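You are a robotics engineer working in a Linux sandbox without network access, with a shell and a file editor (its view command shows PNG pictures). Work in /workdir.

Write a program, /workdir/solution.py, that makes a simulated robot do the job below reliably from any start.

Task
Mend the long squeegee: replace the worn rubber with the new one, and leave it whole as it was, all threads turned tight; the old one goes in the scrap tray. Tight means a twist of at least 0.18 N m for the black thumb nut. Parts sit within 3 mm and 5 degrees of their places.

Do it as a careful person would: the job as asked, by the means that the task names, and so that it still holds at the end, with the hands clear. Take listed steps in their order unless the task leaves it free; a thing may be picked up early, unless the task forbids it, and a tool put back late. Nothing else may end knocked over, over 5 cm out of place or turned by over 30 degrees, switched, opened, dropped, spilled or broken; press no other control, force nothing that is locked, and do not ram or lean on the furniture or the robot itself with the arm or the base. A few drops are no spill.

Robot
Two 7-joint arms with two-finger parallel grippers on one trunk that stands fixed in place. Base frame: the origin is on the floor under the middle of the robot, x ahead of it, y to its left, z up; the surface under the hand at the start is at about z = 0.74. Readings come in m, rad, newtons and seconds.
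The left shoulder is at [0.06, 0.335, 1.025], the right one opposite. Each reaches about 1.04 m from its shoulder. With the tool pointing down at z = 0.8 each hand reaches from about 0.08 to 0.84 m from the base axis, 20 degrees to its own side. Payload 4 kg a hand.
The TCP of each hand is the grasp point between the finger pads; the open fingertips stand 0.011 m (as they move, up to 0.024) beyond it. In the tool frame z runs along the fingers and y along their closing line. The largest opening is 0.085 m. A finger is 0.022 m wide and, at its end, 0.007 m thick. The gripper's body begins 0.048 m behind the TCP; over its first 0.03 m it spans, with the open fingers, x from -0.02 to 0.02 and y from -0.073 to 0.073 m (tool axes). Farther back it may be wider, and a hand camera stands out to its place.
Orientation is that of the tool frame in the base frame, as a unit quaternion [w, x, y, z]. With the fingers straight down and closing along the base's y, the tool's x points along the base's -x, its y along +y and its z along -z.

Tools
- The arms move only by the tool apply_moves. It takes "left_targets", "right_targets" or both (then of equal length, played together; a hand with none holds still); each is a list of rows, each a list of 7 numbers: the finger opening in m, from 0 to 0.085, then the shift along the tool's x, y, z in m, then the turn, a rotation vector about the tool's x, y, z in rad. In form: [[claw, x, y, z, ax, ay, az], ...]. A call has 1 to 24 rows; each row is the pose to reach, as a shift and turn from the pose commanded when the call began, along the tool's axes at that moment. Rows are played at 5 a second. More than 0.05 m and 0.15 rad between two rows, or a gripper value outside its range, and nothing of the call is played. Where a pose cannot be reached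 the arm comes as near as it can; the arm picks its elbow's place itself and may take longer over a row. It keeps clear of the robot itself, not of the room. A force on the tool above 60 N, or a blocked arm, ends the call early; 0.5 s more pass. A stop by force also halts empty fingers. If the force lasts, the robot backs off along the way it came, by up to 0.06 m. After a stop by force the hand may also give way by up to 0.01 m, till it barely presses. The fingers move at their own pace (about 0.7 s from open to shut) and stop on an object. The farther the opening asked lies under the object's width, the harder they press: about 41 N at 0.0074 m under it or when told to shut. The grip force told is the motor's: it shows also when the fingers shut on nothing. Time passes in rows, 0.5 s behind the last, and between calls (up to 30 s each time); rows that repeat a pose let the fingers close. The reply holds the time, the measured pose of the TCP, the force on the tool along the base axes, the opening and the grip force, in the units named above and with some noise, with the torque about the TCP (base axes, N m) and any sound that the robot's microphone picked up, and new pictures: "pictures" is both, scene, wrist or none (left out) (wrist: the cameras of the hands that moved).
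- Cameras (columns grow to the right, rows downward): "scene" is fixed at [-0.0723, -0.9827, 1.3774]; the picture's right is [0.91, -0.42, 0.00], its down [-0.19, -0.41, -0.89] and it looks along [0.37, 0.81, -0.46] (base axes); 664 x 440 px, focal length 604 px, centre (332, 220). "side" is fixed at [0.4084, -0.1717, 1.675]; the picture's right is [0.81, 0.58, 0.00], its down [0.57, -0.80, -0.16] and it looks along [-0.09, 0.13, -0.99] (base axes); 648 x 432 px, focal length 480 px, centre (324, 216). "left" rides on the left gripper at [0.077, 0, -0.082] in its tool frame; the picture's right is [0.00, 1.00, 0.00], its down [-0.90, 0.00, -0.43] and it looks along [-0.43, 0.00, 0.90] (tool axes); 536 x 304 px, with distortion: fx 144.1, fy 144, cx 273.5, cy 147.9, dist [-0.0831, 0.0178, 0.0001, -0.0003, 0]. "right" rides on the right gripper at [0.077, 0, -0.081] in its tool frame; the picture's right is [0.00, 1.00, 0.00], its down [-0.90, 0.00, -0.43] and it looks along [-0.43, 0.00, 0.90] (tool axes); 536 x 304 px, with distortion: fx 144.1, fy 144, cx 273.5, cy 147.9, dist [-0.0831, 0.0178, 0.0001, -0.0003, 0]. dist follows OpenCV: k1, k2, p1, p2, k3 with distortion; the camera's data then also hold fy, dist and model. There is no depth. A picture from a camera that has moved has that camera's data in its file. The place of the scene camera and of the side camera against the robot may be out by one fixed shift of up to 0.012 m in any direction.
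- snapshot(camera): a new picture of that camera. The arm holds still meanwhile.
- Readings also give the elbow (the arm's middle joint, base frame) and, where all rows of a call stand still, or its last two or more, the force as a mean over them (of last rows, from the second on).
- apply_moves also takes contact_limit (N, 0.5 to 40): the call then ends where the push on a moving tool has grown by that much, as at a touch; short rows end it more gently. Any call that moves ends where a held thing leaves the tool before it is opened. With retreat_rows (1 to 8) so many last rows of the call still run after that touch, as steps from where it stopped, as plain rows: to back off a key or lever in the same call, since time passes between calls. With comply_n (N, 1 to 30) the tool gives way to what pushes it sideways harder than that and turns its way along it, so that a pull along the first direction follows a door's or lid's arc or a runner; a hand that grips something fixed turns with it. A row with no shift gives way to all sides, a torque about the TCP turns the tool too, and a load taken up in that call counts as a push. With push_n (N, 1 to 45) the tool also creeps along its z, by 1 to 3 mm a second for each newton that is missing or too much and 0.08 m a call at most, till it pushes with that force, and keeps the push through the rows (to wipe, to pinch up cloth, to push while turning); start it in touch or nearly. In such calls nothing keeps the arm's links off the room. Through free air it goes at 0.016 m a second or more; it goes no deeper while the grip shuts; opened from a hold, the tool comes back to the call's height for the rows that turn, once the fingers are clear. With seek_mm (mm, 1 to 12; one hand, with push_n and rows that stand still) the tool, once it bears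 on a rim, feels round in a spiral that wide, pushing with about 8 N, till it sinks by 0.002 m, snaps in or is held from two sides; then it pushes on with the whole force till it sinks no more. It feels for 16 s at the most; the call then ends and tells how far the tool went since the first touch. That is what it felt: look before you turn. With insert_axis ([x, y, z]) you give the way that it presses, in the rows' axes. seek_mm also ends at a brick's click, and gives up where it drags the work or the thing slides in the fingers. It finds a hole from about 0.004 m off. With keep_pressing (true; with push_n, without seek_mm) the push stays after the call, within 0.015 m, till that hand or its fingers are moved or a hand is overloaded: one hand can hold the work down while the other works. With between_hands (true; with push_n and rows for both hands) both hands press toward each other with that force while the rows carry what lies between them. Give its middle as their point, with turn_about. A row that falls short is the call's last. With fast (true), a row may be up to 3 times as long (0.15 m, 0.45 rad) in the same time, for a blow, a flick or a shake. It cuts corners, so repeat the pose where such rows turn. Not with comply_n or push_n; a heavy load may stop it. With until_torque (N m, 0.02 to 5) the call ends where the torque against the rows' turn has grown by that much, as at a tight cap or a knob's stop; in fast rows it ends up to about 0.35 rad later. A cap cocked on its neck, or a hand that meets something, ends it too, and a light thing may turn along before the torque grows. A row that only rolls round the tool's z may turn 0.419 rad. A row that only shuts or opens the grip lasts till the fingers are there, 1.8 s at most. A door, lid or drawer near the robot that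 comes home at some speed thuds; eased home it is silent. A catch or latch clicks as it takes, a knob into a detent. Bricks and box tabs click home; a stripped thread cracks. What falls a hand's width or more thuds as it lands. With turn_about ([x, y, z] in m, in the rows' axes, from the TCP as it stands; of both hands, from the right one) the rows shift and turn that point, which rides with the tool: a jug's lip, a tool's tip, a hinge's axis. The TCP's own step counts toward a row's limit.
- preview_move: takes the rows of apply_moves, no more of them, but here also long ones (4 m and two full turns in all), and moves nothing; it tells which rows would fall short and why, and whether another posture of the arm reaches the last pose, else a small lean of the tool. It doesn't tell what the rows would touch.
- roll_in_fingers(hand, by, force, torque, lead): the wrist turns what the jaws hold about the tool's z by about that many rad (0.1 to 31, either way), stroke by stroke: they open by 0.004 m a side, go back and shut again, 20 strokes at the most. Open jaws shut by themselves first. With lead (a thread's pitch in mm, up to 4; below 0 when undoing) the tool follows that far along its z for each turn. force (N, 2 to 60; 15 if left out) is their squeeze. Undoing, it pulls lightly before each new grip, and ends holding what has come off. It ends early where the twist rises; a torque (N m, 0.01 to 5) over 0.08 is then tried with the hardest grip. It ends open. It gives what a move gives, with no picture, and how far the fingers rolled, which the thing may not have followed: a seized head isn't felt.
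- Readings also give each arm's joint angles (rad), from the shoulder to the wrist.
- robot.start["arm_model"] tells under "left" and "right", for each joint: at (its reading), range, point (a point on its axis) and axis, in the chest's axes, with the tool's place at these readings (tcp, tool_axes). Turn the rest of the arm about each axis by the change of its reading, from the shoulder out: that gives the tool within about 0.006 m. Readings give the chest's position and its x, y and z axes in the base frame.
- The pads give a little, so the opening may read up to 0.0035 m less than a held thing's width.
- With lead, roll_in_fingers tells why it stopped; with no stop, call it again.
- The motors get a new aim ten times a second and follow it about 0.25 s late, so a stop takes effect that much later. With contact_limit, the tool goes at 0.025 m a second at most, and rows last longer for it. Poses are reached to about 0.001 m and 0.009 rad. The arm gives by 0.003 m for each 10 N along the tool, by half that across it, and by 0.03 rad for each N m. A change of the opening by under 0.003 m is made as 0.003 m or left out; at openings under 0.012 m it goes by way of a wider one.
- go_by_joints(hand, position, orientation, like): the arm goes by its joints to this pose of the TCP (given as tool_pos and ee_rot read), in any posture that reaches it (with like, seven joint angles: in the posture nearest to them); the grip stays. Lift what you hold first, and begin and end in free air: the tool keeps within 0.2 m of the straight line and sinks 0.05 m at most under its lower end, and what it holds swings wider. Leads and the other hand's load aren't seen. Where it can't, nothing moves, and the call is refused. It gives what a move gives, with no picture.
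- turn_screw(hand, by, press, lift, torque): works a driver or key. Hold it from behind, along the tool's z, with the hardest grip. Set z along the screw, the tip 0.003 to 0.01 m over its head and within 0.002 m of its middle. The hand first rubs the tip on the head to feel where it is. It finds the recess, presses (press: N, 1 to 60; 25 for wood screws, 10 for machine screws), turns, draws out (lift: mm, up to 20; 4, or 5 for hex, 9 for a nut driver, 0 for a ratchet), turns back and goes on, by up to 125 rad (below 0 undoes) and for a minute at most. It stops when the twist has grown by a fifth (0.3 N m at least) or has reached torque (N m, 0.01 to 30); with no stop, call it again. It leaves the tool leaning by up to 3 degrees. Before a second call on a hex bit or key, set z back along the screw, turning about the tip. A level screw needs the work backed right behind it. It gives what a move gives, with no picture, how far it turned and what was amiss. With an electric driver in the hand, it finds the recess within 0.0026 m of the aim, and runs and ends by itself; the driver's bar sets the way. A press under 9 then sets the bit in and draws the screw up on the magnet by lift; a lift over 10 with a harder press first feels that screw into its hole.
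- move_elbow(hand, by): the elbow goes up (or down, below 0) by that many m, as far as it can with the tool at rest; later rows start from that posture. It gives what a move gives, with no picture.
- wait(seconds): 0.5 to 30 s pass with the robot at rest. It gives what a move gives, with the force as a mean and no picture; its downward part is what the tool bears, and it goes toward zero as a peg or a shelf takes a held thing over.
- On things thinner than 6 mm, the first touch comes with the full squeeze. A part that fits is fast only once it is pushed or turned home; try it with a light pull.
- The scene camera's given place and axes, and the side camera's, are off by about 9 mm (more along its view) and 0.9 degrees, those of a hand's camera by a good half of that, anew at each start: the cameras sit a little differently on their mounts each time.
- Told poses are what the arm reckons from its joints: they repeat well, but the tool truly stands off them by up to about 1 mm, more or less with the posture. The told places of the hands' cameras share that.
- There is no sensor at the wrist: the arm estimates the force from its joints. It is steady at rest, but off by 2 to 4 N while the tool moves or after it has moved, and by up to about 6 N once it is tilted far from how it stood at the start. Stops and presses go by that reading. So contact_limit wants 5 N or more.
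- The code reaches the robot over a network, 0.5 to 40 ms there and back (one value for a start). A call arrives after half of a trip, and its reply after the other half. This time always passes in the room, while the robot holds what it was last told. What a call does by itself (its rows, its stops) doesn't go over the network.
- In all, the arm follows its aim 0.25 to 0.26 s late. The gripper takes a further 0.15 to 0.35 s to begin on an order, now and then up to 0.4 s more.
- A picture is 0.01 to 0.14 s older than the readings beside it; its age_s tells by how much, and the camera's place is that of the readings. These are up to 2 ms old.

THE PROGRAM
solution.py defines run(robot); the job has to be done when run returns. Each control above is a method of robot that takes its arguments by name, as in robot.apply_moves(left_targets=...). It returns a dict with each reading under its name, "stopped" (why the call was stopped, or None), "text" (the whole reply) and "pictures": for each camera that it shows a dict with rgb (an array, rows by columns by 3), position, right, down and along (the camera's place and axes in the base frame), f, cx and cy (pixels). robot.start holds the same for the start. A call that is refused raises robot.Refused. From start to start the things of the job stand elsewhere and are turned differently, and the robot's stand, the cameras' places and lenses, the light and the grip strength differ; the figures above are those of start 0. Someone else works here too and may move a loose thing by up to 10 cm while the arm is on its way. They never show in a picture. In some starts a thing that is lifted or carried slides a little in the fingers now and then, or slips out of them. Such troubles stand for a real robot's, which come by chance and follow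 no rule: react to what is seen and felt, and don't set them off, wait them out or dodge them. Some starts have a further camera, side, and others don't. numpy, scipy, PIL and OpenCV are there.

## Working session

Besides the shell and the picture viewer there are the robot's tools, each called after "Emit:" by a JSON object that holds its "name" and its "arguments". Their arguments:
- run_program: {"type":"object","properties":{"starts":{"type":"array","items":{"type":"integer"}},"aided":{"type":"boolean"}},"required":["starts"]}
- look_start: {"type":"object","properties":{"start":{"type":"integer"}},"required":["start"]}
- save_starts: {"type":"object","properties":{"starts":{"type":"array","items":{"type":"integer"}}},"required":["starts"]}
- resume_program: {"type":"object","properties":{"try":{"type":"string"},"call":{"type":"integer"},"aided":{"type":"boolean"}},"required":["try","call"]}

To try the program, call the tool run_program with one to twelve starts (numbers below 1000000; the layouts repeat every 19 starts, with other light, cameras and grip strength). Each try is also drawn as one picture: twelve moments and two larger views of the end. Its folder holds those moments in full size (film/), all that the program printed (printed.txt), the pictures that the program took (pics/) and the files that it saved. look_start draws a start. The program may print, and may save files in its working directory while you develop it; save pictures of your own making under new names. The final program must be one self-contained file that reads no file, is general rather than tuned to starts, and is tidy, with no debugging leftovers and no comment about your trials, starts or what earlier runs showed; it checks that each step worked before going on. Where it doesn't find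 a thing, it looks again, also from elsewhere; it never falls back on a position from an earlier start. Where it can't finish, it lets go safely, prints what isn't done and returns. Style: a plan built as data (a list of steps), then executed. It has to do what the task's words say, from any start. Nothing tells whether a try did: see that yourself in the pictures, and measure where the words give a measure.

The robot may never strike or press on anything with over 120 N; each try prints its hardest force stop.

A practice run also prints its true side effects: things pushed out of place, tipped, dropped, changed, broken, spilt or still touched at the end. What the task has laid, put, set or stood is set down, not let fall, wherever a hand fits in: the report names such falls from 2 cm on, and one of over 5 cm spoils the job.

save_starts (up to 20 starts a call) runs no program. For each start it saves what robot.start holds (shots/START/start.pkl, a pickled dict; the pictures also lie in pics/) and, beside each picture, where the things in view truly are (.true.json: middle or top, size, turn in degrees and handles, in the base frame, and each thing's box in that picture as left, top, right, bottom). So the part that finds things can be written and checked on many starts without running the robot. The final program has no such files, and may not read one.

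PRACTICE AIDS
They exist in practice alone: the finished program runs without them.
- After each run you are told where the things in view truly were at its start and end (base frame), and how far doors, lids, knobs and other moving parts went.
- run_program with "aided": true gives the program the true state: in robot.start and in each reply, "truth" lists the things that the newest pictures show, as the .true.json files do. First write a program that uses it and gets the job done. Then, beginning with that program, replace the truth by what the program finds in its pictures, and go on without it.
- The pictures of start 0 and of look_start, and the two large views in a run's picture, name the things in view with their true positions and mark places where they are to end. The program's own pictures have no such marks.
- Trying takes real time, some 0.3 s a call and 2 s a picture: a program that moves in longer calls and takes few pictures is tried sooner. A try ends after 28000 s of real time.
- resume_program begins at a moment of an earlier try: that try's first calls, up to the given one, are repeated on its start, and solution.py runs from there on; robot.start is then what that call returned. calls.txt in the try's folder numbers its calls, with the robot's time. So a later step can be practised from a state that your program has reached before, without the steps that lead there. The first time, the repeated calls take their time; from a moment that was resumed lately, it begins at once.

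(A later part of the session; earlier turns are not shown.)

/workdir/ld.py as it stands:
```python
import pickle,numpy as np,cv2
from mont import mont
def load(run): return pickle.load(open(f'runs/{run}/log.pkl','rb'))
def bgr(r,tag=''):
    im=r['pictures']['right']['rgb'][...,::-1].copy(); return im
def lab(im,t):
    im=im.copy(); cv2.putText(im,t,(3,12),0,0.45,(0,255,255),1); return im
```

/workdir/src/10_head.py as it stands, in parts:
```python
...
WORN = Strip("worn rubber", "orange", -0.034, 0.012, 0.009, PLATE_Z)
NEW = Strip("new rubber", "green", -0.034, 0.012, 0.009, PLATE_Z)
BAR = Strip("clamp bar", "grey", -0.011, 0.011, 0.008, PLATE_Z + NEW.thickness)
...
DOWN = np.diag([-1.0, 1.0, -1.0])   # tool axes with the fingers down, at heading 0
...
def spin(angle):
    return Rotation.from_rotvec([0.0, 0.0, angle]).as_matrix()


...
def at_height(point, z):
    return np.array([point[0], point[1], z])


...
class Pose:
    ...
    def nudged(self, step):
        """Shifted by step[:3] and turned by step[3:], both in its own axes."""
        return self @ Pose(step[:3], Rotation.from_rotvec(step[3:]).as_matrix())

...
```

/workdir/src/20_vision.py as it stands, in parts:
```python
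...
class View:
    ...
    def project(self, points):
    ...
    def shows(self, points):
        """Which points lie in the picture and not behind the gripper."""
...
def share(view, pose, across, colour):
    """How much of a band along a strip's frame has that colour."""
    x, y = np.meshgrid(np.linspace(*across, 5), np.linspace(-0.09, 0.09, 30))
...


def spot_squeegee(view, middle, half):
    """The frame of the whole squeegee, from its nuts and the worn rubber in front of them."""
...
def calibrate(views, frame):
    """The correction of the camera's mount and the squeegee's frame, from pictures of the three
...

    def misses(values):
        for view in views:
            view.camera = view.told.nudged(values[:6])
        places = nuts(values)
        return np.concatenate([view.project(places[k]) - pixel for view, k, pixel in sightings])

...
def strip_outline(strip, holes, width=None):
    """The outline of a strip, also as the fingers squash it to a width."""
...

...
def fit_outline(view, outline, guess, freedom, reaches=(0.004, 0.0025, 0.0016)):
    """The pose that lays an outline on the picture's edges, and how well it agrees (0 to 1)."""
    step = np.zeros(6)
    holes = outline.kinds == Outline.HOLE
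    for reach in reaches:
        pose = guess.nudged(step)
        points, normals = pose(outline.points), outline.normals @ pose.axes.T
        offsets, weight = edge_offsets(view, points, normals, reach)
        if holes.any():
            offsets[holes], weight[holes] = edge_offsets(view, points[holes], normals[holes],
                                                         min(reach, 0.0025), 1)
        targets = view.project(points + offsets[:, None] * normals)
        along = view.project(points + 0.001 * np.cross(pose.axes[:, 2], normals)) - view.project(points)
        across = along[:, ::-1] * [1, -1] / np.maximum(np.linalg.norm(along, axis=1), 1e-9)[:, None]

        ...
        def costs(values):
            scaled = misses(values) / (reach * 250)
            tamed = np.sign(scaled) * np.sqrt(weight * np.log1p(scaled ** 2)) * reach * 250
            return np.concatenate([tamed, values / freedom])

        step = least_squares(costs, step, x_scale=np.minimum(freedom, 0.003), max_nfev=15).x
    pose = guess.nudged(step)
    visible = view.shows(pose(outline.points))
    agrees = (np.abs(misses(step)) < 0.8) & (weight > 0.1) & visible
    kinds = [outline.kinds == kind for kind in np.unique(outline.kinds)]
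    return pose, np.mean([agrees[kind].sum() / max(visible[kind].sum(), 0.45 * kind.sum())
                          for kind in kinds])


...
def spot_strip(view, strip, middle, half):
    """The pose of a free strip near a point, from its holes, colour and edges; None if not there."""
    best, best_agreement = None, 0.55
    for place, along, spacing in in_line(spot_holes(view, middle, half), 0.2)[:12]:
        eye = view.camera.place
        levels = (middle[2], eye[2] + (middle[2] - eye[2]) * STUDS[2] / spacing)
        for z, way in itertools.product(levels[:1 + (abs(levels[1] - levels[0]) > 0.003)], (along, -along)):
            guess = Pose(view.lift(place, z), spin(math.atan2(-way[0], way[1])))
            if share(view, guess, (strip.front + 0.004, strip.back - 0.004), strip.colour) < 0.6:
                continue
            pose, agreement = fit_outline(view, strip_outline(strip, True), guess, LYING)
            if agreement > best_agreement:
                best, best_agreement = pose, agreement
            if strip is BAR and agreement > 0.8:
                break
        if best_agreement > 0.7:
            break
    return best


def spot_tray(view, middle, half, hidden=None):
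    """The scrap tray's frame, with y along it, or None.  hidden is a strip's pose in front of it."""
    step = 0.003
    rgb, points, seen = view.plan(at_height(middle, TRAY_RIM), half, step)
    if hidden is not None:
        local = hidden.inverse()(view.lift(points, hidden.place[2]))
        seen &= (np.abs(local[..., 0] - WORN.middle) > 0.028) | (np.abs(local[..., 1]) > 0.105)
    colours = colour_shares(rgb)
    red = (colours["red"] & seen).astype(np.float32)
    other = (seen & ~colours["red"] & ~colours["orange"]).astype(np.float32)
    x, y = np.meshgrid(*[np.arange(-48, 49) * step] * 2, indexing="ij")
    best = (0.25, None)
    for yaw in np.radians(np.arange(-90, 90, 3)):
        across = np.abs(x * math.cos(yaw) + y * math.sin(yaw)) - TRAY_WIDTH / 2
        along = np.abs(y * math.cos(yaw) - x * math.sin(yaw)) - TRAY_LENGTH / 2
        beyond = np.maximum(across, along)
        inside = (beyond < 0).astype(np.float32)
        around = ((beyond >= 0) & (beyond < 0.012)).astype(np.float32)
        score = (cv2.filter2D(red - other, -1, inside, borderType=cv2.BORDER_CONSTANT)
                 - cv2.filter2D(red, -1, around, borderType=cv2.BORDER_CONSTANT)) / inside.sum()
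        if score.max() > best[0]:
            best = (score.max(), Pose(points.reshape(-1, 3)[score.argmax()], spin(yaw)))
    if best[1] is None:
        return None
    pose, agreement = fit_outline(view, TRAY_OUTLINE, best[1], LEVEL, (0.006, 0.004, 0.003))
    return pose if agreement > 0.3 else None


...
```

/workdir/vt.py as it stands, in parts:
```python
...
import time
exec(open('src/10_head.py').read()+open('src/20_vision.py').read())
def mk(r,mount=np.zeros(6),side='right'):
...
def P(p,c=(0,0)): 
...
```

View /workdir/v/a.png

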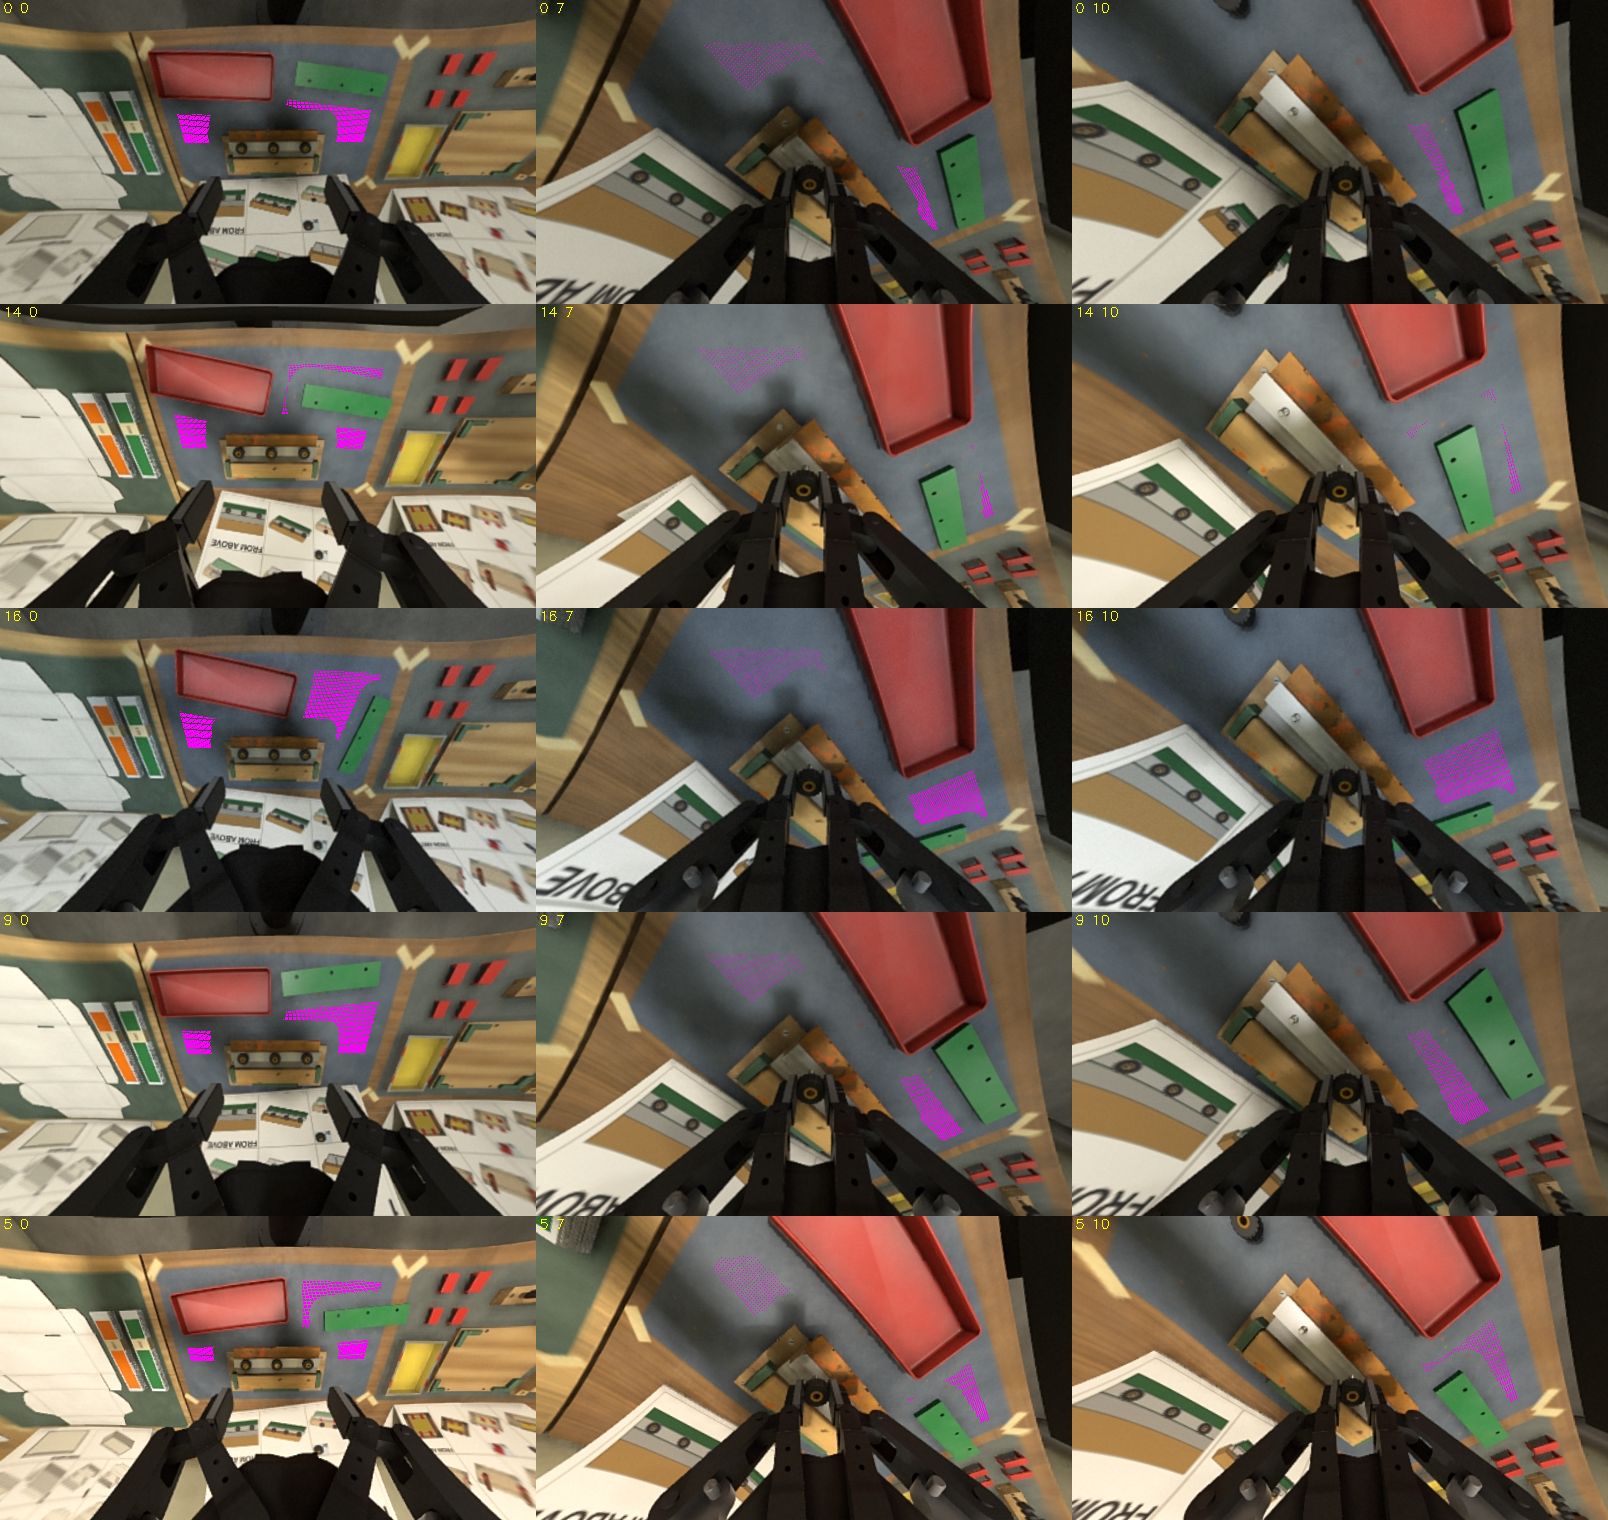

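```bash
cd /workdir && python3 - <<'EOF'
s=open('src/20_vision.py').read()
s=s.replace('''    for reach in reaches:
        pose = guess.nudged(step)
''','''    coarseness = max(1.0, np.linalg.norm(guess.place - view.camera.place) / 0.16)
    for reach in np.multiply(reaches, coarseness):
        pose = guess.nudged(step)
''')
s=s.replace('''            scaled = misses(values) / (reach * 250)
            tamed = np.sign(scaled) * np.sqrt(weight * np.log1p(scaled ** 2)) * reach * 250
''','''            scaled = misses(values) / slack
            tamed = np.sign(scaled) * np.sqrt(weight * np.log1p(scaled ** 2)) * slack
''')
s=s.replace('''        def misses(values):
            return ((view.project(guess''','''        slack = 250 * reach / coarseness

        def misses(values):
            return ((view.project(guess''')
s=s.replace("(np.abs(misses(step)) < 0.8) & (weight > 0.1) & visible","(np.abs(misses(step)) < 0.6) & (weight > 0.1) & visible")
s=s.replace("best = (0.25, None)","best = (0.1, None)")
s=s.replace('''            if agreement > best_agreement:
                best, best_agreement = pose, agreement
''','''            if DBG: print("      cand",P(pose),round(agreement,2),round(share(view, pose, (strip.front + 0.004, strip.back - 0.004), strip.colour),2), round(view.shows(pose(strip_outline(strip, True).points)).mean(),2))
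            if agreement > best_agreement:
                best, best_agreement = pose, agreement
''')
s=s.replace("    return pose if agreement > 0.3 else None","    if DBG: print('      tray',round(best[0],2),round(agreement,2))\n    return pose if agreement > 0.3 else None")
open('/tmp/vis_dbg.py','w').write(s)
open('src/20_vision.py','w').write('\n'.join(l for l in s.split('\n') if 'if DBG' not in l))
EOF
cat > t10.py <<'EOF'
from vt import *
DBG=1
exec(open('/tmp/vis_dbg.py').read())
for s,c in ((0,(.48,-.06)),(16,(.48,-.06)),(5,(.48,-.06))):
    L=load(f'007_start{s}'); v=mk(L[0][1])
    f=spot_squeegee(v,[0.47,0,0],0.3)
    m,f,miss=calibrate([mk(r) for t,r in L[1:6]],f)
    print('==',s,P(f,c))
    V=lambda i: mk(L[i][1],m)
    pw=V(22).tool@Pose([0,0.011,0.0135],DOWN@spin(math.pi/2))
    print('   tray',P(spot_tray(V(0),f.place,0.35)),P(spot_tray(V(22),V(22).tool.place,0.2,pw)),P(spot_tray(V(23),V(23).tool.place,0.2)))
    for i in (19,26,27,23): print('   bar on handle',i,P(spot_strip(V(i),BAR,f([0.058,0,0.781]),0.12),c))
    print('worn in tray',P(spot_strip(V(23),WORN,at_height(V(23).tool.place,0.753),0.12)))
    print('new',P(spot_strip(V(0),NEW,at_height(f.place,0.749),0.3)),P(spot_strip(V(28),NEW,at_height(V(28).tool.place,0.749),0.15)))
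    print('no bar',P(spot_strip(V(0),BAR,at_height(f.place,0.749),0.3)))
EOF
python3 t10.py
```

```text
== 0 (-1.2 0.4 z0.0 yaw0.39 tx0.0 ty0.0)
      tray 0.95 0.68
      tray 0.1 0.78
      tray 0.58 0.79
   tray (334.0 -181.7 z765.0 yaw-2.75 tx0.0 ty-0.0) (332.8 -181.0 z765.0 yaw-2.80 tx-0.0 ty0.0) (333.1 -180.8 z765.0 yaw-2.74 tx0.0 ty-0.0)
      cand (520.1 -69.5 z783.6 yaw137.22 tx-0.1 ty-0.0) 0.48 0.61 0.91
      cand (520.1 -69.5 z783.6 yaw-42.78 tx-0.1 ty-0.0) 0.48 0.61 0.91
      cand (525.7 -83.2 z767.4 yaw137.65 tx0.2 ty0.6) 0.54 0.63 0.88
      cand (525.7 -83.2 z767.4 yaw-42.35 tx0.2 ty0.6) 0.54 0.63 0.88
      cand (556.4 -100.2 z779.5 yaw-74.44 tx0.3 ty-0.1) 0.46 0.63 0.88
      cand (556.4 -100.2 z779.5 yaw105.56 tx0.3 ty-0.1) 0.46 0.63 0.88
      cand (546.0 -87.7 z792.3 yaw-73.73 tx-0.4 ty-0.2) 0.47 0.6 0.89
      cand (546.0 -87.7 z792.3 yaw106.27 tx-0.4 ty-0.2) 0.47 0.6 0.89
      cand (563.9 -26.8 z778.9 yaw-26.59 tx0.3 ty1.4) 0.43 0.81 0.82
      cand (563.9 -26.8 z778.9 yaw153.41 tx0.3 ty1.4) 0.43 0.81 0.82
      cand (586.9 37.4 z783.6 yaw104.53 tx0.0 ty0.2) 0.26 0.78 0.82
      cand (586.9 37.4 z783.6 yaw-75.47 tx0.0 ty0.2) 0.26 0.78 0.82
      cand (508.4 -136.3 z784.4 yaw-49.12 tx-0.2 ty0.1) 0.44 0.86 0.87
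      cand (508.4 -136.3 z784.4 yaw130.88 tx-0.2 ty0.1) 0.44 0.86 0.87
      cand (518.3 -170.8 z754.5 yaw-47.63 tx-0.1 ty-0.7) 0.5 0.77 0.82
      cand (518.3 -170.8 z754.5 yaw132.37 tx-0.1 ty-0.7) 0.5 0.77 0.82
      cand (561.0 -11.0 z780.9 yaw-176.88 tx-0.2 ty-1.3) 0.57 0.74 0.87
      cand (561.0 -11.0 z781.0 yaw3.12 tx-0.2 ty-1.5) 0.55 0.74 0.87
      cand (573.0 -13.5 z765.3 yaw-176.42 tx0.2 ty-2.9) 0.47 0.82 0.92
      cand (573.0 -13.5 z765.3 yaw3.58 tx0.2 ty-2.9) 0.47 0.82 0.92
      cand (562.3 -70.8 z783.5 yaw66.72 tx0.4 ty0.0) 0.45 0.71 1.0
      cand (562.3 -70.8 z783.5 yaw-113.28 tx0.4 ty0.0) 0.45 0.71 1.0
      cand (586.5 -93.2 z751.4 yaw67.40 tx-0.1 ty0.0) 0.46 0.7 1.0
      cand (586.5 -93.2 z751.4 yaw-112.60 tx-0.1 ty0.0) 0.46 0.7 1.0
      cand (555.6 -99.6 z781.7 yaw112.95 tx-0.5 ty-0.4) 0.47 0.7 0.87
      cand (555.6 -99.6 z781.7 yaw-67.05 tx-0.5 ty-0.4) 0.47 0.7 0.87
      cand (543.2 -83.9 z798.2 yaw112.96 tx-0.7 ty-0.2) 0.53 0.59 0.88
      cand (543.2 -83.9 z798.2 yaw-67.04 tx-0.7 ty-0.2) 0.53 0.59 0.88
      cand (587.9 36.7 z783.5 yaw97.91 tx0.4 ty0.6) 0.37 0.78 0.87
      cand (587.9 36.7 z783.5 yaw-82.09 tx0.4 ty0.6) 0.37 0.78 0.87
      cand (595.9 34.6 z772.8 yaw100.67 tx0.1 ty0.0) 0.33 0.78 0.9
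      cand (595.9 34.6 z772.8 yaw-79.33 tx0.1 ty0.0) 0.33 0.78 0.9
      cand (637.5 -25.0 z786.8 yaw2.87 tx0.0 ty-2.5) 0.46 0.72 0.91
      cand (637.5 -25.0 z786.8 yaw-177.13 tx0.0 ty-2.5) 0.46 0.72 0.91
      cand (635.3 -25.5 z788.5 yaw2.74 tx0.1 ty-1.7) 0.4 0.72 0.91
      cand (635.3 -25.5 z788.5 yaw-177.26 tx0.1 ty-1.7) 0.4 0.72 0.91
      cand (525.1 -73.0 z777.9 yaw145.77 tx0.3 ty0.5) 0.47 0.7 0.91
      cand (525.1 -73.0 z777.9 yaw-34.23 tx0.3 ty0.5) 0.47 0.7 0.91
      cand (519.2 -67.0 z786.2 yaw146.32 tx-0.2 ty-0.0) 0.38 0.68 0.91
      cand (519.2 -67.0 z786.2 yaw-33.68 tx-0.2 ty-0.0) 0.38 0.68 0.91
   bar on handle 19 (81.0 49.0 z780.9 yaw-176.88 tx-0.2 ty-1.3)
      cand (503.0 -77.4 z781.9 yaw-41.96 tx0.6 ty0.2) 0.4 0.76 0.86
      cand (503.0 -77.4 z781.9 yaw138.04 tx0.6 ty0.2) 0.4 0.76 0.86
      cand (500.7 -76.4 z784.8 yaw-40.96 tx0.8 ty0.3) 0.4 0.74 0.84
      cand (500.7 -76.4 z784.8 yaw139.04 tx0.8 ty0.3) 0.4 0.74 0.84
      cand (473.9 -60.9 z779.8 yaw20.46 tx-0.0 ty0.5) 0.41 0.8 0.93
      cand (473.9 -60.9 z779.8 yaw-159.54 tx-0.0 ty0.5) 0.41 0.8 0.93
      cand (464.8 -61.2 z795.7 yaw21.05 tx0.2 ty0.1) 0.36 0.76 0.93
      cand (464.8 -61.2 z795.7 yaw-158.95 tx0.2 ty0.1) 0.36 0.76 0.93
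      cand (504.1 -74.7 z780.5 yaw136.11 tx0.3 ty0.0) 0.41 0.75 0.87
      cand (504.1 -74.7 z780.5 yaw-43.89 tx0.3 ty0.0) 0.41 0.75 0.87
      cand (507.8 -74.5 z776.7 yaw135.08 tx0.6 ty0.2) 0.44 0.76 0.89
      cand (507.8 -74.5 z776.7 yaw-44.92 tx0.6 ty0.2) 0.44 0.76 0.89
      cand (502.1 -83.5 z782.3 yaw-51.46 tx0.3 ty0.0) 0.42 0.8 0.95
      cand (502.1 -83.5 z782.3 yaw128.54 tx0.3 ty0.0) 0.42 0.8 0.95
      cand (519.0 -87.1 z762.6 yaw-51.22 tx0.3 ty0.1) 0.5 0.76 0.94
      cand (519.0 -87.1 z762.6 yaw128.78 tx0.3 ty0.1) 0.5 0.76 0.94
      cand (505.0 -74.9 z779.4 yaw-56.64 tx0.1 ty-0.1) 0.42 0.83 0.96
      cand (505.0 -74.9 z779.4 yaw123.36 tx0.1 ty-0.1) 0.42 0.83 0.96
      cand (529.2 -78.2 z751.2 yaw-58.03 tx0.1 ty-0.0) 0.5 0.78 0.96
      cand (529.2 -78.2 z751.2 yaw121.97 tx0.1 ty-0.0) 0.5 0.78 0.96
      cand (503.9 -79.3 z780.7 yaw-41.48 tx1.2 ty1.3) 0.38 0.73 0.87
      cand (503.9 -79.3 z780.7 yaw138.50 tx1.3 ty1.3) 0.37 0.73 0.87
      cand (502.1 -78.3 z783.2 yaw-41.70 tx0.8 ty0.5) 0.46 0.77 0.86
      cand (502.1 -78.3 z783.2 yaw138.30 tx0.8 ty0.5) 0.46 0.77 0.86
      cand (446.6 -41.2 z781.4 yaw-179.71 tx0.0 ty-1.0) 0.37 0.73 1.0
      cand (446.6 -41.2 z781.4 yaw0.29 tx0.0 ty-1.0) 0.37 0.73 1.0
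      cand (451.6 -39.6 z770.6 yaw-179.74 tx-0.0 ty-1.1) 0.4 0.68 1.0
      cand (451.6 -39.6 z770.6 yaw0.26 tx-0.0 ty-1.1) 0.4 0.68 1.0
   bar on handle 26 None
      cand (537.7 -59.5 z781.5 yaw-179.65 tx-0.1 ty-0.4) 0.94 0.99 0.94
   bar on handle 27 (57.7 0.5 z781.5 yaw-179.65 tx-0.1 ty-0.4)
      cand (495.2 -122.1 z781.7 yaw-131.12 tx0.6 ty-0.2) 0.24 0.67 0.97
      cand (495.2 -122.1 z781.7 yaw48.88 tx0.6 ty-0.2) 0.24 0.67 0.97
      cand (516.3 -124.0 z762.6 yaw-130.26 tx0.4 ty0.2) 0.33 0.69 1.0
      cand (516.3 -124.0 z762.6 yaw49.74 tx0.4 ty0.2) 0.33 0.69 1.0
      cand (493.0 -108.9 z781.7 yaw-138.20 tx0.1 ty0.0) 0.37 0.67 0.83
      cand (493.0 -108.9 z781.7 yaw41.80 tx0.1 ty0.0) 0.37 0.67 0.83
      cand (498.3 -137.4 z779.6 yaw-131.32 tx-0.4 ty0.4) 0.33 0.72 1.0
      cand (498.3 -137.4 z779.6 yaw48.68 tx-0.4 ty0.4) 0.33 0.72 1.0
      cand (512.4 -139.9 z766.8 yaw-130.44 tx0.2 ty0.1) 0.36 0.69 1.0
      cand (512.4 -139.9 z766.8 yaw49.56 tx0.2 ty0.1) 0.36 0.69 1.0
      cand (541.2 -161.5 z780.7 yaw100.89 tx0.0 ty0.0) 0.35 0.9 0.72
      cand (541.2 -161.5 z780.7 yaw-79.11 tx0.0 ty0.0) 0.35 0.9 0.72
      cand (588.4 -176.5 z750.3 yaw100.58 tx0.8 ty0.2) 0.31 0.92 0.81
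      cand (588.4 -176.5 z750.3 yaw-79.42 tx0.8 ty0.2) 0.31 0.92 0.81
      cand (495.6 -120.8 z781.6 yaw-140.98 tx0.2 ty-0.0) 0.4 0.67 0.9
      cand (495.6 -120.8 z781.6 yaw39.02 tx0.2 ty-0.0) 0.4 0.67 0.9
      cand (480.1 -118.9 z793.4 yaw-141.18 tx0.1 ty0.3) 0.47 0.7 0.87
      cand (480.1 -118.9 z793.4 yaw38.82 tx0.1 ty0.3) 0.47 0.7 0.87
      cand (515.0 -143.4 z783.5 yaw-98.50 tx0.0 ty-0.2) 0.31 0.74 0.88
      cand (515.0 -143.4 z783.5 yaw81.50 tx0.0 ty-0.2) 0.31 0.74 0.88
      cand (508.3 -141.1 z791.0 yaw-97.19 tx0.0 ty0.0) 0.24 0.76 0.81
      cand (508.3 -141.1 z791.0 yaw82.81 tx0.0 ty0.0) 0.24 0.76 0.81
      cand (521.2 -123.4 z779.9 yaw-108.92 tx0.2 ty0.0) 0.31 0.74 0.88
      cand (521.2 -123.4 z779.9 yaw71.08 tx0.2 ty0.0) 0.31 0.74 0.88
      cand (498.6 -121.3 z798.0 yaw-110.36 tx-0.3 ty0.1) 0.17 0.73 0.79
      cand (498.6 -121.3 z798.0 yaw69.64 tx-0.3 ty0.1) 0.17 0.73 0.79
      cand (526.3 -131.1 z776.0 yaw-105.13 tx-0.2 ty0.3) 0.28 0.75 0.89
      cand (526.3 -131.1 z776.0 yaw74.87 tx-0.2 ty0.3) 0.28 0.75 0.89
      cand (506.6 -127.1 z791.0 yaw-103.37 tx0.2 ty0.1) 0.29 0.76 0.79
      cand (506.6 -127.1 z791.0 yaw76.63 tx0.2 ty0.1) 0.29 0.76 0.79
      cand (515.3 -156.9 z779.6 yaw-89.28 tx0.6 ty-0.1) 0.36 0.57 0.9
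      cand (515.3 -156.9 z779.6 yaw90.72 tx0.6 ty-0.1) 0.36 0.57 0.9
      cand (495.2 -148.2 z797.1 yaw-87.60 tx1.0 ty-0.3) 0.32 0.62 0.79
      cand (495.2 -148.2 z797.1 yaw92.40 tx1.0 ty-0.3) 0.32 0.62 0.79
      cand (513.9 -143.2 z784.9 yaw-94.75 tx-0.4 ty-0.1) 0.3 0.76 0.85
      cand (513.9 -143.2 z784.9 yaw85.25 tx-0.4 ty-0.1) 0.3 0.76 0.85
      cand (509.8 -141.7 z789.8 yaw-94.66 tx0.3 ty-0.1) 0.28 0.76 0.79
      cand (509.8 -141.7 z789.8 yaw85.34 tx0.3 ty-0.1) 0.28 0.76 0.79
   bar on handle 23 None
      cand (344.8 -180.9 z753.5 yaw-2.54 tx-0.4 ty-0.2) 0.89 0.99 1.0
worn in tray (344.8 -180.9 z753.5 yaw-2.54 tx-0.4 ty-0.2)
      cand (349.1 85.3 z747.8 yaw174.21 tx-0.0 ty0.1) 0.66 0.6 1.0
      cand (349.6 85.2 z747.7 yaw-5.59 tx-0.1 ty-0.6) 0.98 1.0 1.0
      cand (350.5 85.7 z749.3 yaw174.24 tx-0.0 ty-0.1) 0.66 0.6 1.0
      cand (350.6 85.1 z748.2 yaw-5.75 tx-0.4 ty-0.1) 0.92 1.0 1.0
new (349.6 85.2 z747.7 yaw-5.59 tx-0.1 ty-0.6) (350.6 85.1 z748.2 yaw-5.75 tx-0.4 ty-0.1)
      cand (493.1 -57.6 z746.2 yaw1.66 tx0.1 ty-0.9) 0.61 0.8 1.0
      cand (493.1 -57.6 z746.2 yaw-178.34 tx0.1 ty-0.9) 0.61 0.8 1.0
      cand (476.9 -59.9 z782.7 yaw0.93 tx-0.0 ty-0.2) 0.67 0.78 1.0
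      cand (476.9 -59.9 z782.7 yaw-179.07 tx-0.0 ty-0.2) 0.67 0.78 1.0
      cand (490.5 -69.3 z753.8 yaw-178.99 tx-0.0 ty-1.7) 0.74 0.79 1.0
      cand (490.5 -69.3 z753.8 yaw1.01 tx-0.0 ty-1.7) 0.74 0.79 1.0
      cand (473.5 -67.9 z791.3 yaw-178.93 tx-0.1 ty-0.0) 0.64 0.77 1.0
      cand (473.5 -67.9 z791.3 yaw1.07 tx-0.1 ty-0.0) 0.64 0.77 1.0
no bar (490.5 -69.3 z753.8 yaw-178.99 tx-0.0 ty-1.7)
== 16 (-0.6 0.4 z0.0 yaw-0.46 tx0.0 ty0.0)
      tray 0.97 0.54
      tray 0.11 0.77
      tray 0.57 0.79
   tray (337.2 -140.9 z765.0 yaw-11.51 tx0.0 ty-0.0) (336.2 -141.9 z765.0 yaw-11.76 tx0.0 ty-0.0) (335.8 -142.0 z765.0 yaw-11.73 tx0.0 ty-0.0)
      cand (664.8 -116.4 z776.6 yaw1.26 tx0.2 ty-0.3) 0.45 0.89 0.75
      cand (664.8 -116.4 z776.6 yaw-178.75 tx0.2 ty-0.2) 0.45 0.89 0.75
      cand (690.5 -135.0 z756.4 yaw3.00 tx-0.2 ty-0.3) 0.48 0.92 0.83
      cand (690.5 -135.0 z756.4 yaw-177.00 tx-0.2 ty-0.3) 0.48 0.92 0.83
      cand (594.4 -43.1 z781.7 yaw-135.18 tx0.4 ty-0.1) 0.45 0.63 1.0
      cand (594.4 -43.1 z781.7 yaw44.82 tx0.4 ty-0.1) 0.45 0.63 1.0
      cand (583.1 -37.9 z793.6 yaw-134.03 tx0.3 ty0.1) 0.52 0.65 1.0
      cand (583.1 -37.9 z793.6 yaw45.97 tx0.3 ty0.1) 0.52 0.65 1.0
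      cand (530.9 -90.8 z781.1 yaw-22.06 tx0.3 ty0.3) 0.53 0.62 0.82
      cand (530.9 -90.8 z781.1 yaw157.94 tx0.3 ty0.3) 0.53 0.62 0.82
      cand (547.1 -119.0 z745.4 yaw-22.52 tx0.2 ty0.3) 0.59 0.72 0.79
      cand (547.1 -119.0 z745.4 yaw157.48 tx0.2 ty0.3) 0.59 0.72 0.79
      cand (594.4 -43.9 z781.3 yaw40.42 tx-0.4 ty0.5) 0.4 0.59 1.0
      cand (594.4 -43.9 z781.3 yaw-139.58 tx-0.4 ty0.5) 0.4 0.59 1.0
   bar on handle 19 (67.1 -59.0 z745.4 yaw-22.52 tx0.2 ty0.3)
      cand (455.0 -69.8 z781.8 yaw4.94 tx-0.2 ty0.4) 0.41 0.79 1.0
      cand (455.0 -69.8 z781.8 yaw-175.05 tx-0.2 ty0.4) 0.42 0.79 1.0
      cand (449.6 -69.5 z793.8 yaw5.38 tx-0.5 ty0.8) 0.39 0.71 1.0
      cand (449.6 -69.5 z793.8 yaw-174.62 tx-0.5 ty0.8) 0.39 0.71 1.0
      cand (502.4 -80.7 z781.2 yaw131.48 tx-0.4 ty-0.2) 0.57 0.65 0.95
      cand (502.4 -80.7 z781.2 yaw-48.52 tx-0.4 ty-0.2) 0.57 0.65 0.95
      cand (501.5 -57.9 z780.5 yaw110.43 tx-0.4 ty0.3) 0.41 0.61 0.96
      cand (501.5 -57.9 z780.5 yaw-69.57 tx-0.4 ty0.3) 0.41 0.61 0.96
      cand (522.2 -56.7 z757.5 yaw111.42 tx0.2 ty-0.0) 0.51 0.67 1.0
      cand (522.2 -56.7 z757.5 yaw-68.58 tx0.2 ty-0.0) 0.51 0.67 1.0
      cand (517.5 -51.9 z783.3 yaw-100.08 tx0.0 ty-0.2) 0.45 0.71 0.83
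      cand (517.5 -51.9 z783.3 yaw79.92 tx0.0 ty-0.2) 0.45 0.71 0.83
      cand (512.0 -52.2 z787.7 yaw-100.00 tx-0.1 ty-0.2) 0.53 0.68 0.82
      cand (512.0 -52.2 z787.7 yaw80.00 tx-0.1 ty-0.2) 0.53 0.68 0.82
      cand (497.7 -49.7 z787.4 yaw105.55 tx0.1 ty-0.2) 0.42 0.6 0.91
      cand (497.7 -49.7 z787.4 yaw-74.45 tx0.1 ty-0.2) 0.42 0.6 0.91
      cand (526.6 -46.0 z751.8 yaw103.75 tx0.1 ty-0.1) 0.56 0.67 1.0
      cand (526.6 -46.0 z751.8 yaw-76.25 tx0.1 ty-0.1) 0.56 0.67 1.0
      cand (503.8 -39.0 z781.7 yaw71.27 tx-0.5 ty0.0) 0.45 0.61 0.87
      cand (503.8 -39.0 z781.7 yaw-108.73 tx-0.5 ty0.0) 0.45 0.61 0.87
      cand (523.5 -33.0 z752.5 yaw72.76 tx-0.1 ty0.1) 0.53 0.65 0.94
      cand (523.5 -33.0 z752.5 yaw-107.24 tx-0.1 ty0.1) 0.53 0.65 0.94
      cand (479.2 -60.1 z783.8 yaw16.97 tx-0.6 ty0.4) 0.54 0.9 0.82
      cand (479.2 -60.1 z783.8 yaw-163.03 tx-0.6 ty0.4) 0.54 0.9 0.82
      cand (473.3 -60.9 z793.9 yaw15.79 tx-0.5 ty0.4) 0.4 0.87 0.84
      cand (473.3 -60.9 z793.9 yaw-164.21 tx-0.5 ty0.4) 0.4 0.87 0.84
      cand (477.9 -62.1 z779.7 yaw156.57 tx0.7 ty0.5) 0.54 0.82 0.79
      cand (477.9 -62.1 z779.7 yaw-23.43 tx0.7 ty0.5) 0.54 0.82 0.79
      cand (472.1 -61.1 z788.6 yaw157.94 tx0.9 ty0.5) 0.46 0.78 0.8
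      cand (472.1 -61.1 z788.6 yaw-22.06 tx0.9 ty0.5) 0.46 0.78 0.8
      cand (514.0 -51.9 z783.6 yaw-76.22 tx-0.2 ty0.1) 0.33 0.66 0.87
      cand (514.0 -51.9 z783.6 yaw103.78 tx-0.2 ty0.1) 0.33 0.66 0.87
      cand (529.1 -51.8 z769.1 yaw-76.57 tx-0.1 ty-0.0) 0.44 0.7 0.9
      cand (529.1 -51.8 z769.1 yaw103.43 tx-0.1 ty-0.0) 0.44 0.7 0.9
      cand (481.8 -60.1 z780.5 yaw-179.72 tx0.3 ty-0.7) 0.66 0.96 0.94
      cand (481.8 -60.1 z780.5 yaw0.28 tx0.3 ty-0.7) 0.66 0.96 0.94
   bar on handle 26 (1.8 -0.1 z780.5 yaw-179.72 tx0.3 ty-0.7)
      cand (538.0 -60.3 z781.8 yaw-0.36 tx0.1 ty-0.8) 0.96 1.0 0.94
   bar on handle 27 (58.0 -0.3 z781.8 yaw-0.36 tx0.1 ty-0.8)
      cand (451.7 -95.0 z781.8 yaw-178.17 tx0.0 ty0.5) 0.52 0.85 0.79
      cand (451.7 -95.0 z781.8 yaw1.83 tx0.0 ty0.5) 0.52 0.85 0.79
      cand (471.7 -103.0 z752.9 yaw179.80 tx-0.2 ty1.1) 0.52 0.93 0.89
      cand (471.7 -103.0 z752.9 yaw-0.20 tx-0.2 ty1.1) 0.52 0.93 0.89
      cand (501.1 -83.3 z780.9 yaw71.79 tx-0.0 ty-0.1) 0.38 0.65 0.89
      cand (501.1 -83.3 z780.9 yaw-108.21 tx-0.0 ty-0.1) 0.38 0.65 0.89
      cand (511.0 -84.8 z774.4 yaw72.62 tx-0.4 ty0.0) 0.38 0.67 0.89
      cand (511.0 -84.8 z774.4 yaw-107.38 tx-0.4 ty0.0) 0.38 0.67 0.89
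      cand (569.9 -116.9 z779.5 yaw38.57 tx0.1 ty0.2) 0.2 0.79 0.78
      cand (569.9 -116.9 z779.5 yaw-141.43 tx0.1 ty0.2) 0.2 0.79 0.78
      cand (543.2 -110.1 z797.6 yaw37.46 tx0.3 ty-0.6) 0.24 0.76 0.66
      cand (543.2 -110.1 z797.6 yaw-142.54 tx0.3 ty-0.6) 0.24 0.76 0.66
      cand (519.4 -103.7 z766.8 yaw86.96 tx-0.2 ty0.0) 0.43 0.66 0.88
      cand (519.4 -103.7 z766.8 yaw-93.04 tx-0.2 ty0.0) 0.43 0.66 0.88
      cand (503.2 -136.1 z778.6 yaw106.28 tx0.0 ty0.1) 0.38 0.66 0.9
      cand (503.2 -136.1 z778.6 yaw-73.72 tx0.0 ty0.1) 0.38 0.66 0.9
      cand (511.7 -138.2 z772.7 yaw106.54 tx-0.0 ty-0.2) 0.37 0.68 0.9
      cand (511.7 -138.2 z772.7 yaw-73.46 tx-0.0 ty-0.2) 0.37 0.68 0.9
      cand (501.1 -100.3 z781.9 yaw-120.97 tx-0.6 ty-0.1) 0.38 0.7 1.0
      cand (501.1 -100.3 z781.9 yaw59.03 tx-0.6 ty-0.1) 0.38 0.7 1.0
      cand (500.4 -117.9 z780.8 yaw-108.82 tx-0.1 ty0.3) 0.41 0.69 1.0
      cand (500.4 -117.9 z780.8 yaw71.18 tx-0.1 ty0.3) 0.41 0.69 1.0
      cand (512.0 -120.4 z771.2 yaw-109.12 tx-0.2 ty-0.2) 0.4 0.71 1.0
      cand (512.0 -120.4 z771.2 yaw70.88 tx-0.2 ty-0.2) 0.4 0.71 1.0
      cand (500.3 -98.2 z782.0 yaw-54.50 tx-0.4 ty-0.3) 0.3 0.72 0.74
      cand (500.3 -98.2 z782.0 yaw125.50 tx-0.4 ty-0.3) 0.3 0.72 0.74
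      cand (522.6 -104.2 z761.6 yaw-56.27 tx-0.2 ty0.0) 0.41 0.78 0.81
      cand (522.6 -104.2 z761.6 yaw123.73 tx-0.2 ty0.0) 0.41 0.78 0.81
      cand (504.2 -74.3 z780.5 yaw65.80 tx-0.0 ty-0.1) 0.34 0.66 0.89
      cand (504.2 -74.3 z780.5 yaw-114.20 tx-0.0 ty-0.1) 0.34 0.66 0.89
      cand (501.2 -115.2 z780.7 yaw89.16 tx-0.3 ty-0.0) 0.38 0.67 0.89
      cand (501.2 -115.2 z780.7 yaw-90.84 tx-0.3 ty-0.0) 0.38 0.67 0.89
      cand (520.5 -121.1 z765.3 yaw87.75 tx0.1 ty-0.0) 0.47 0.74 0.92
      cand (520.5 -121.1 z765.3 yaw-92.25 tx0.1 ty-0.0) 0.47 0.74 0.92
      cand (504.2 -84.1 z779.0 yaw47.29 tx-1.3 ty0.9) 0.34 0.78 0.91
      cand (504.2 -84.1 z779.0 yaw-132.71 tx-1.3 ty0.9) 0.34 0.78 0.91
      cand (479.0 -80.2 z802.1 yaw48.62 tx0.1 ty-0.2) 0.38 0.76 0.87
      cand (479.0 -80.2 z802.1 yaw-131.38 tx0.1 ty-0.2) 0.38 0.76 0.87
      cand (502.1 -102.0 z780.3 yaw99.34 tx0.2 ty-0.1) 0.29 0.66 0.8
      cand (502.1 -102.0 z780.3 yaw-80.66 tx0.2 ty-0.1) 0.29 0.66 0.8
      cand (517.0 -104.3 z768.9 yaw99.91 tx-0.2 ty0.2) 0.32 0.68 0.83
      cand (517.0 -104.3 z768.9 yaw-80.09 tx-0.2 ty0.2) 0.32 0.68 0.83
   bar on handle 23 None
      cand (347.5 -144.6 z754.5 yaw167.36 tx-0.5 ty-2.9) 0.59 0.61 0.92
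      cand (346.0 -144.1 z753.1 yaw-12.60 tx-0.6 ty-1.3) 0.93 0.99 1.0
worn in tray (346.0 -144.1 z753.1 yaw-12.60 tx-0.6 ty-1.3)
      cand (451.6 150.0 z750.0 yaw-104.25 tx0.3 ty-0.1) 0.98 1.0 1.0
      cand (452.1 150.8 z748.8 yaw75.36 tx-0.2 ty0.0) 0.69 0.6 1.0
      cand (449.9 151.0 z749.0 yaw75.76 tx0.1 ty0.0) 0.7 0.6 1.0
      cand (449.8 150.8 z748.9 yaw-104.44 tx0.1 ty0.1) 0.98 1.0 1.0
new (451.6 150.0 z750.0 yaw-104.25 tx0.3 ty-0.1) (449.8 150.8 z748.9 yaw-104.44 tx0.1 ty0.1)
      cand (751.3 50.4 z748.6 yaw177.13 tx-0.0 ty0.3) 0.68 0.74 0.88
      cand (751.3 50.4 z748.6 yaw-2.87 tx-0.0 ty0.3) 0.68 0.74 0.88
      cand (825.6 74.1 z687.0 yaw177.68 tx0.0 ty0.5) 0.71 0.78 0.92
      cand (825.6 74.1 z687.0 yaw-2.32 tx0.0 ty0.5) 0.71 0.78 0.92
no bar (825.6 74.1 z687.0 yaw177.68 tx0.0 ty0.5)
== 5 (0.1 1.3 z0.0 yaw0.76 tx0.0 ty0.0)
      tray 0.95 0.49
      tray 0.12 0.68
      tray 0.55 0.78
   tray (362.9 -158.1 z765.0 yaw6.74 tx0.0 ty0.0) (358.7 -157.7 z765.0 yaw6.35 tx-0.0 ty-0.0) (359.2 -157.8 z765.0 yaw6.61 tx0.0 ty-0.0)
      cand (509.1 -141.7 z779.8 yaw-50.53 tx0.1 ty0.4) 0.38 0.84 0.75
      cand (509.1 -141.7 z779.8 yaw129.47 tx0.1 ty0.4) 0.38 0.84 0.75
      cand (518.0 -160.9 z761.9 yaw-48.55 tx0.1 ty-0.1) 0.44 0.87 0.78
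      cand (518.0 -160.9 z761.9 yaw131.45 tx0.1 ty-0.1) 0.44 0.87 0.78
      cand (554.2 1.1 z778.3 yaw-41.89 tx-0.4 ty-0.4) 0.41 0.71 0.97
      cand (554.2 1.1 z778.3 yaw138.11 tx-0.4 ty-0.4) 0.41 0.71 0.97
      cand (566.5 -2.3 z756.8 yaw-41.52 tx-0.1 ty0.1) 0.31 0.68 1.0
      cand (566.5 -2.3 z756.8 yaw138.48 tx-0.1 ty0.1) 0.31 0.68 1.0
      cand (554.5 1.3 z780.6 yaw-38.32 tx-0.4 ty-0.4) 0.3 0.72 0.91
      cand (554.5 1.3 z780.6 yaw141.68 tx-0.4 ty-0.4) 0.3 0.72 0.91
      cand (577.2 -3.6 z748.7 yaw-37.58 tx-0.1 ty-0.1) 0.28 0.67 0.96
      cand (577.2 -3.6 z748.7 yaw142.42 tx-0.1 ty-0.1) 0.28 0.67 0.96
      cand (532.0 -88.5 z779.4 yaw-21.67 tx-0.2 ty-0.5) 0.43 0.82 0.82
      cand (532.0 -88.5 z779.4 yaw158.33 tx-0.2 ty-0.5) 0.43 0.82 0.82
      cand (546.1 -108.3 z751.6 yaw-21.03 tx0.2 ty0.5) 0.57 0.76 0.81
      cand (546.1 -108.3 z751.6 yaw158.97 tx0.2 ty0.5) 0.57 0.76 0.81
      cand (537.4 -59.2 z781.7 yaw-45.83 tx-0.4 ty0.3) 0.43 0.59 0.93
      cand (537.4 -59.2 z781.7 yaw134.17 tx-0.4 ty0.3) 0.43 0.59 0.93
      cand (535.5 -93.3 z782.6 yaw-14.19 tx0.2 ty0.5) 0.32 0.86 0.78
      cand (535.5 -93.3 z782.6 yaw165.81 tx0.2 ty0.5) 0.32 0.86 0.78
      cand (548.9 -109.1 z759.3 yaw-14.89 tx0.0 ty-0.1) 0.4 0.82 0.78
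      cand (548.9 -109.1 z759.3 yaw165.11 tx0.0 ty-0.1) 0.4 0.82 0.78
   bar on handle 19 (66.1 -48.3 z751.6 yaw-21.03 tx0.2 ty0.5)
      cand (505.5 -79.2 z780.6 yaw-41.43 tx0.4 ty0.0) 0.45 0.68 0.9
      cand (505.5 -79.2 z780.6 yaw138.57 tx0.4 ty0.0) 0.45 0.68 0.9
      cand (526.8 -86.9 z778.8 yaw-23.12 tx0.3 ty0.4) 0.39 0.72 0.8
      cand (526.8 -86.9 z778.8 yaw156.88 tx0.3 ty0.4) 0.39 0.72 0.8
      cand (528.3 -88.0 z777.2 yaw-23.46 tx0.4 ty0.7) 0.37 0.73 0.8
      cand (528.3 -88.0 z777.2 yaw156.54 tx0.4 ty0.7) 0.37 0.73 0.8
      cand (525.8 -76.0 z779.2 yaw87.10 tx0.0 ty0.2) 0.4 0.67 0.86
      cand (525.8 -76.0 z779.2 yaw-92.90 tx0.0 ty0.2) 0.4 0.67 0.86
      cand (526.4 -75.8 z778.3 yaw87.30 tx-0.0 ty0.1) 0.4 0.64 0.86
      cand (526.4 -75.8 z778.3 yaw-92.70 tx-0.0 ty0.1) 0.4 0.64 0.86
      cand (523.9 -49.8 z780.7 yaw76.57 tx0.2 ty0.0) 0.49 0.64 0.85
      cand (523.9 -49.8 z780.7 yaw-103.43 tx0.2 ty0.0) 0.49 0.64 0.85
      cand (525.7 -71.0 z779.1 yaw92.96 tx-0.2 ty0.4) 0.48 0.67 0.86
      cand (525.7 -71.0 z779.1 yaw-87.04 tx-0.2 ty0.4) 0.48 0.67 0.86
      cand (529.4 -74.9 z778.7 yaw-50.58 tx0.4 ty0.0) 0.46 0.67 0.84
      cand (529.4 -74.9 z778.7 yaw129.42 tx0.4 ty0.0) 0.46 0.67 0.84
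      cand (503.9 -7.4 z780.2 yaw53.32 tx0.0 ty-0.0) 0.4 0.77 0.82
      cand (503.9 -7.4 z780.2 yaw-126.68 tx0.0 ty-0.0) 0.4 0.77 0.82
      cand (506.2 -1.6 z772.6 yaw52.79 tx0.1 ty-0.3) 0.48 0.82 0.84
      cand (506.2 -1.6 z772.6 yaw-127.21 tx0.1 ty-0.3) 0.48 0.82 0.84
   bar on handle 26 None
      cand (537.3 -58.6 z781.8 yaw0.27 tx0.0 ty-2.7) 0.96 0.98 0.94
   bar on handle 27 (57.3 1.4 z781.8 yaw0.27 tx0.0 ty-2.7)
      cand (503.7 -69.6 z778.1 yaw-47.59 tx-0.2 ty0.1) 0.28 0.62 0.82
      cand (503.7 -69.6 z778.1 yaw132.41 tx-0.2 ty0.1) 0.28 0.62 0.82
      cand (496.9 -78.5 z782.6 yaw-42.87 tx0.5 ty0.1) 0.25 0.62 0.86
      cand (496.9 -78.5 z782.6 yaw137.13 tx0.5 ty0.1) 0.25 0.62 0.86
      cand (488.9 -79.2 z790.8 yaw-41.72 tx0.7 ty0.5) 0.31 0.63 0.82
      cand (488.9 -79.2 z790.8 yaw138.28 tx0.7 ty0.5) 0.31 0.63 0.82
      cand (496.5 -80.3 z783.8 yaw-135.12 tx-0.5 ty-0.0) 0.3 0.6 0.93
      cand (496.5 -80.3 z783.8 yaw44.88 tx-0.5 ty-0.0) 0.3 0.6 0.93
      cand (501.2 -69.4 z778.4 yaw-139.25 tx-0.0 ty0.4) 0.33 0.66 0.88
      cand (501.2 -69.4 z778.4 yaw40.75 tx-0.0 ty0.4) 0.33 0.66 0.88
      cand (478.2 -70.7 z800.0 yaw-139.43 tx-0.4 ty0.2) 0.43 0.6 0.79
      cand (478.2 -70.7 z800.1 yaw40.60 tx-0.4 ty0.2) 0.44 0.6 0.79
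      cand (499.0 -55.0 z780.1 yaw-56.72 tx0.0 ty-0.0) 0.31 0.69 0.74
      cand (499.0 -55.0 z780.1 yaw123.28 tx0.0 ty-0.0) 0.31 0.69 0.74
      cand (524.2 -50.6 z759.3 yaw-56.49 tx0.1 ty0.2) 0.26 0.64 0.8
      cand (524.2 -50.6 z759.3 yaw123.51 tx0.1 ty0.2) 0.26 0.64 0.8
      cand (499.7 -77.7 z779.9 yaw-50.39 tx-0.2 ty0.0) 0.23 0.63 0.87
      cand (499.7 -77.7 z779.9 yaw129.61 tx-0.2 ty0.0) 0.23 0.63 0.87
      cand (536.4 -79.7 z748.6 yaw-115.02 tx0.4 ty0.1) 0.38 0.61 1.0
      cand (536.4 -79.7 z748.6 yaw64.98 tx0.4 ty0.1) 0.38 0.61 1.0
      cand (533.7 -65.9 z751.0 yaw-116.83 tx-0.3 ty0.2) 0.3 0.59 1.0
      cand (533.7 -65.9 z751.0 yaw63.17 tx-0.3 ty0.2) 0.3 0.59 1.0
   bar on handle 23 None
      cand (370.5 -157.2 z753.1 yaw6.55 tx0.1 ty-0.7) 0.96 0.99 1.0
worn in tray (370.5 -157.2 z753.1 yaw6.55 tx0.1 ty-0.7)
      cand (368.5 150.2 z748.4 yaw-173.05 tx-0.0 ty-0.5) 0.98 1.0 1.0
      cand (368.6 150.2 z748.1 yaw6.98 tx-0.1 ty-0.3) 0.62 0.6 1.0
      cand (369.1 150.1 z748.1 yaw6.82 tx0.2 ty-0.7) 0.61 0.59 1.0
      cand (369.5 150.1 z748.6 yaw-173.27 tx0.6 ty-0.3) 0.95 1.0 1.0
new (368.5 150.2 z748.4 yaw-173.05 tx-0.0 ty-0.5) (369.5 150.1 z748.6 yaw-173.27 tx0.6 ty-0.3)
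      cand (493.9 -48.4 z753.8 yaw-179.74 tx-0.0 ty-1.5) 0.57 0.68 1.0
      cand (493.9 -48.4 z753.8 yaw0.26 tx-0.0 ty-1.5) 0.57 0.68 1.0
      cand (472.5 -51.4 z797.4 yaw179.97 tx-0.2 ty-0.3) 0.8 0.69 1.0
      cand (472.5 -51.4 z797.4 yaw-0.03 tx-0.2 ty-0.3) 0.8 0.69 1.0
no bar (472.5 -51.4 z797.4 yaw179.97 tx-0.2 ty-0.3)
```

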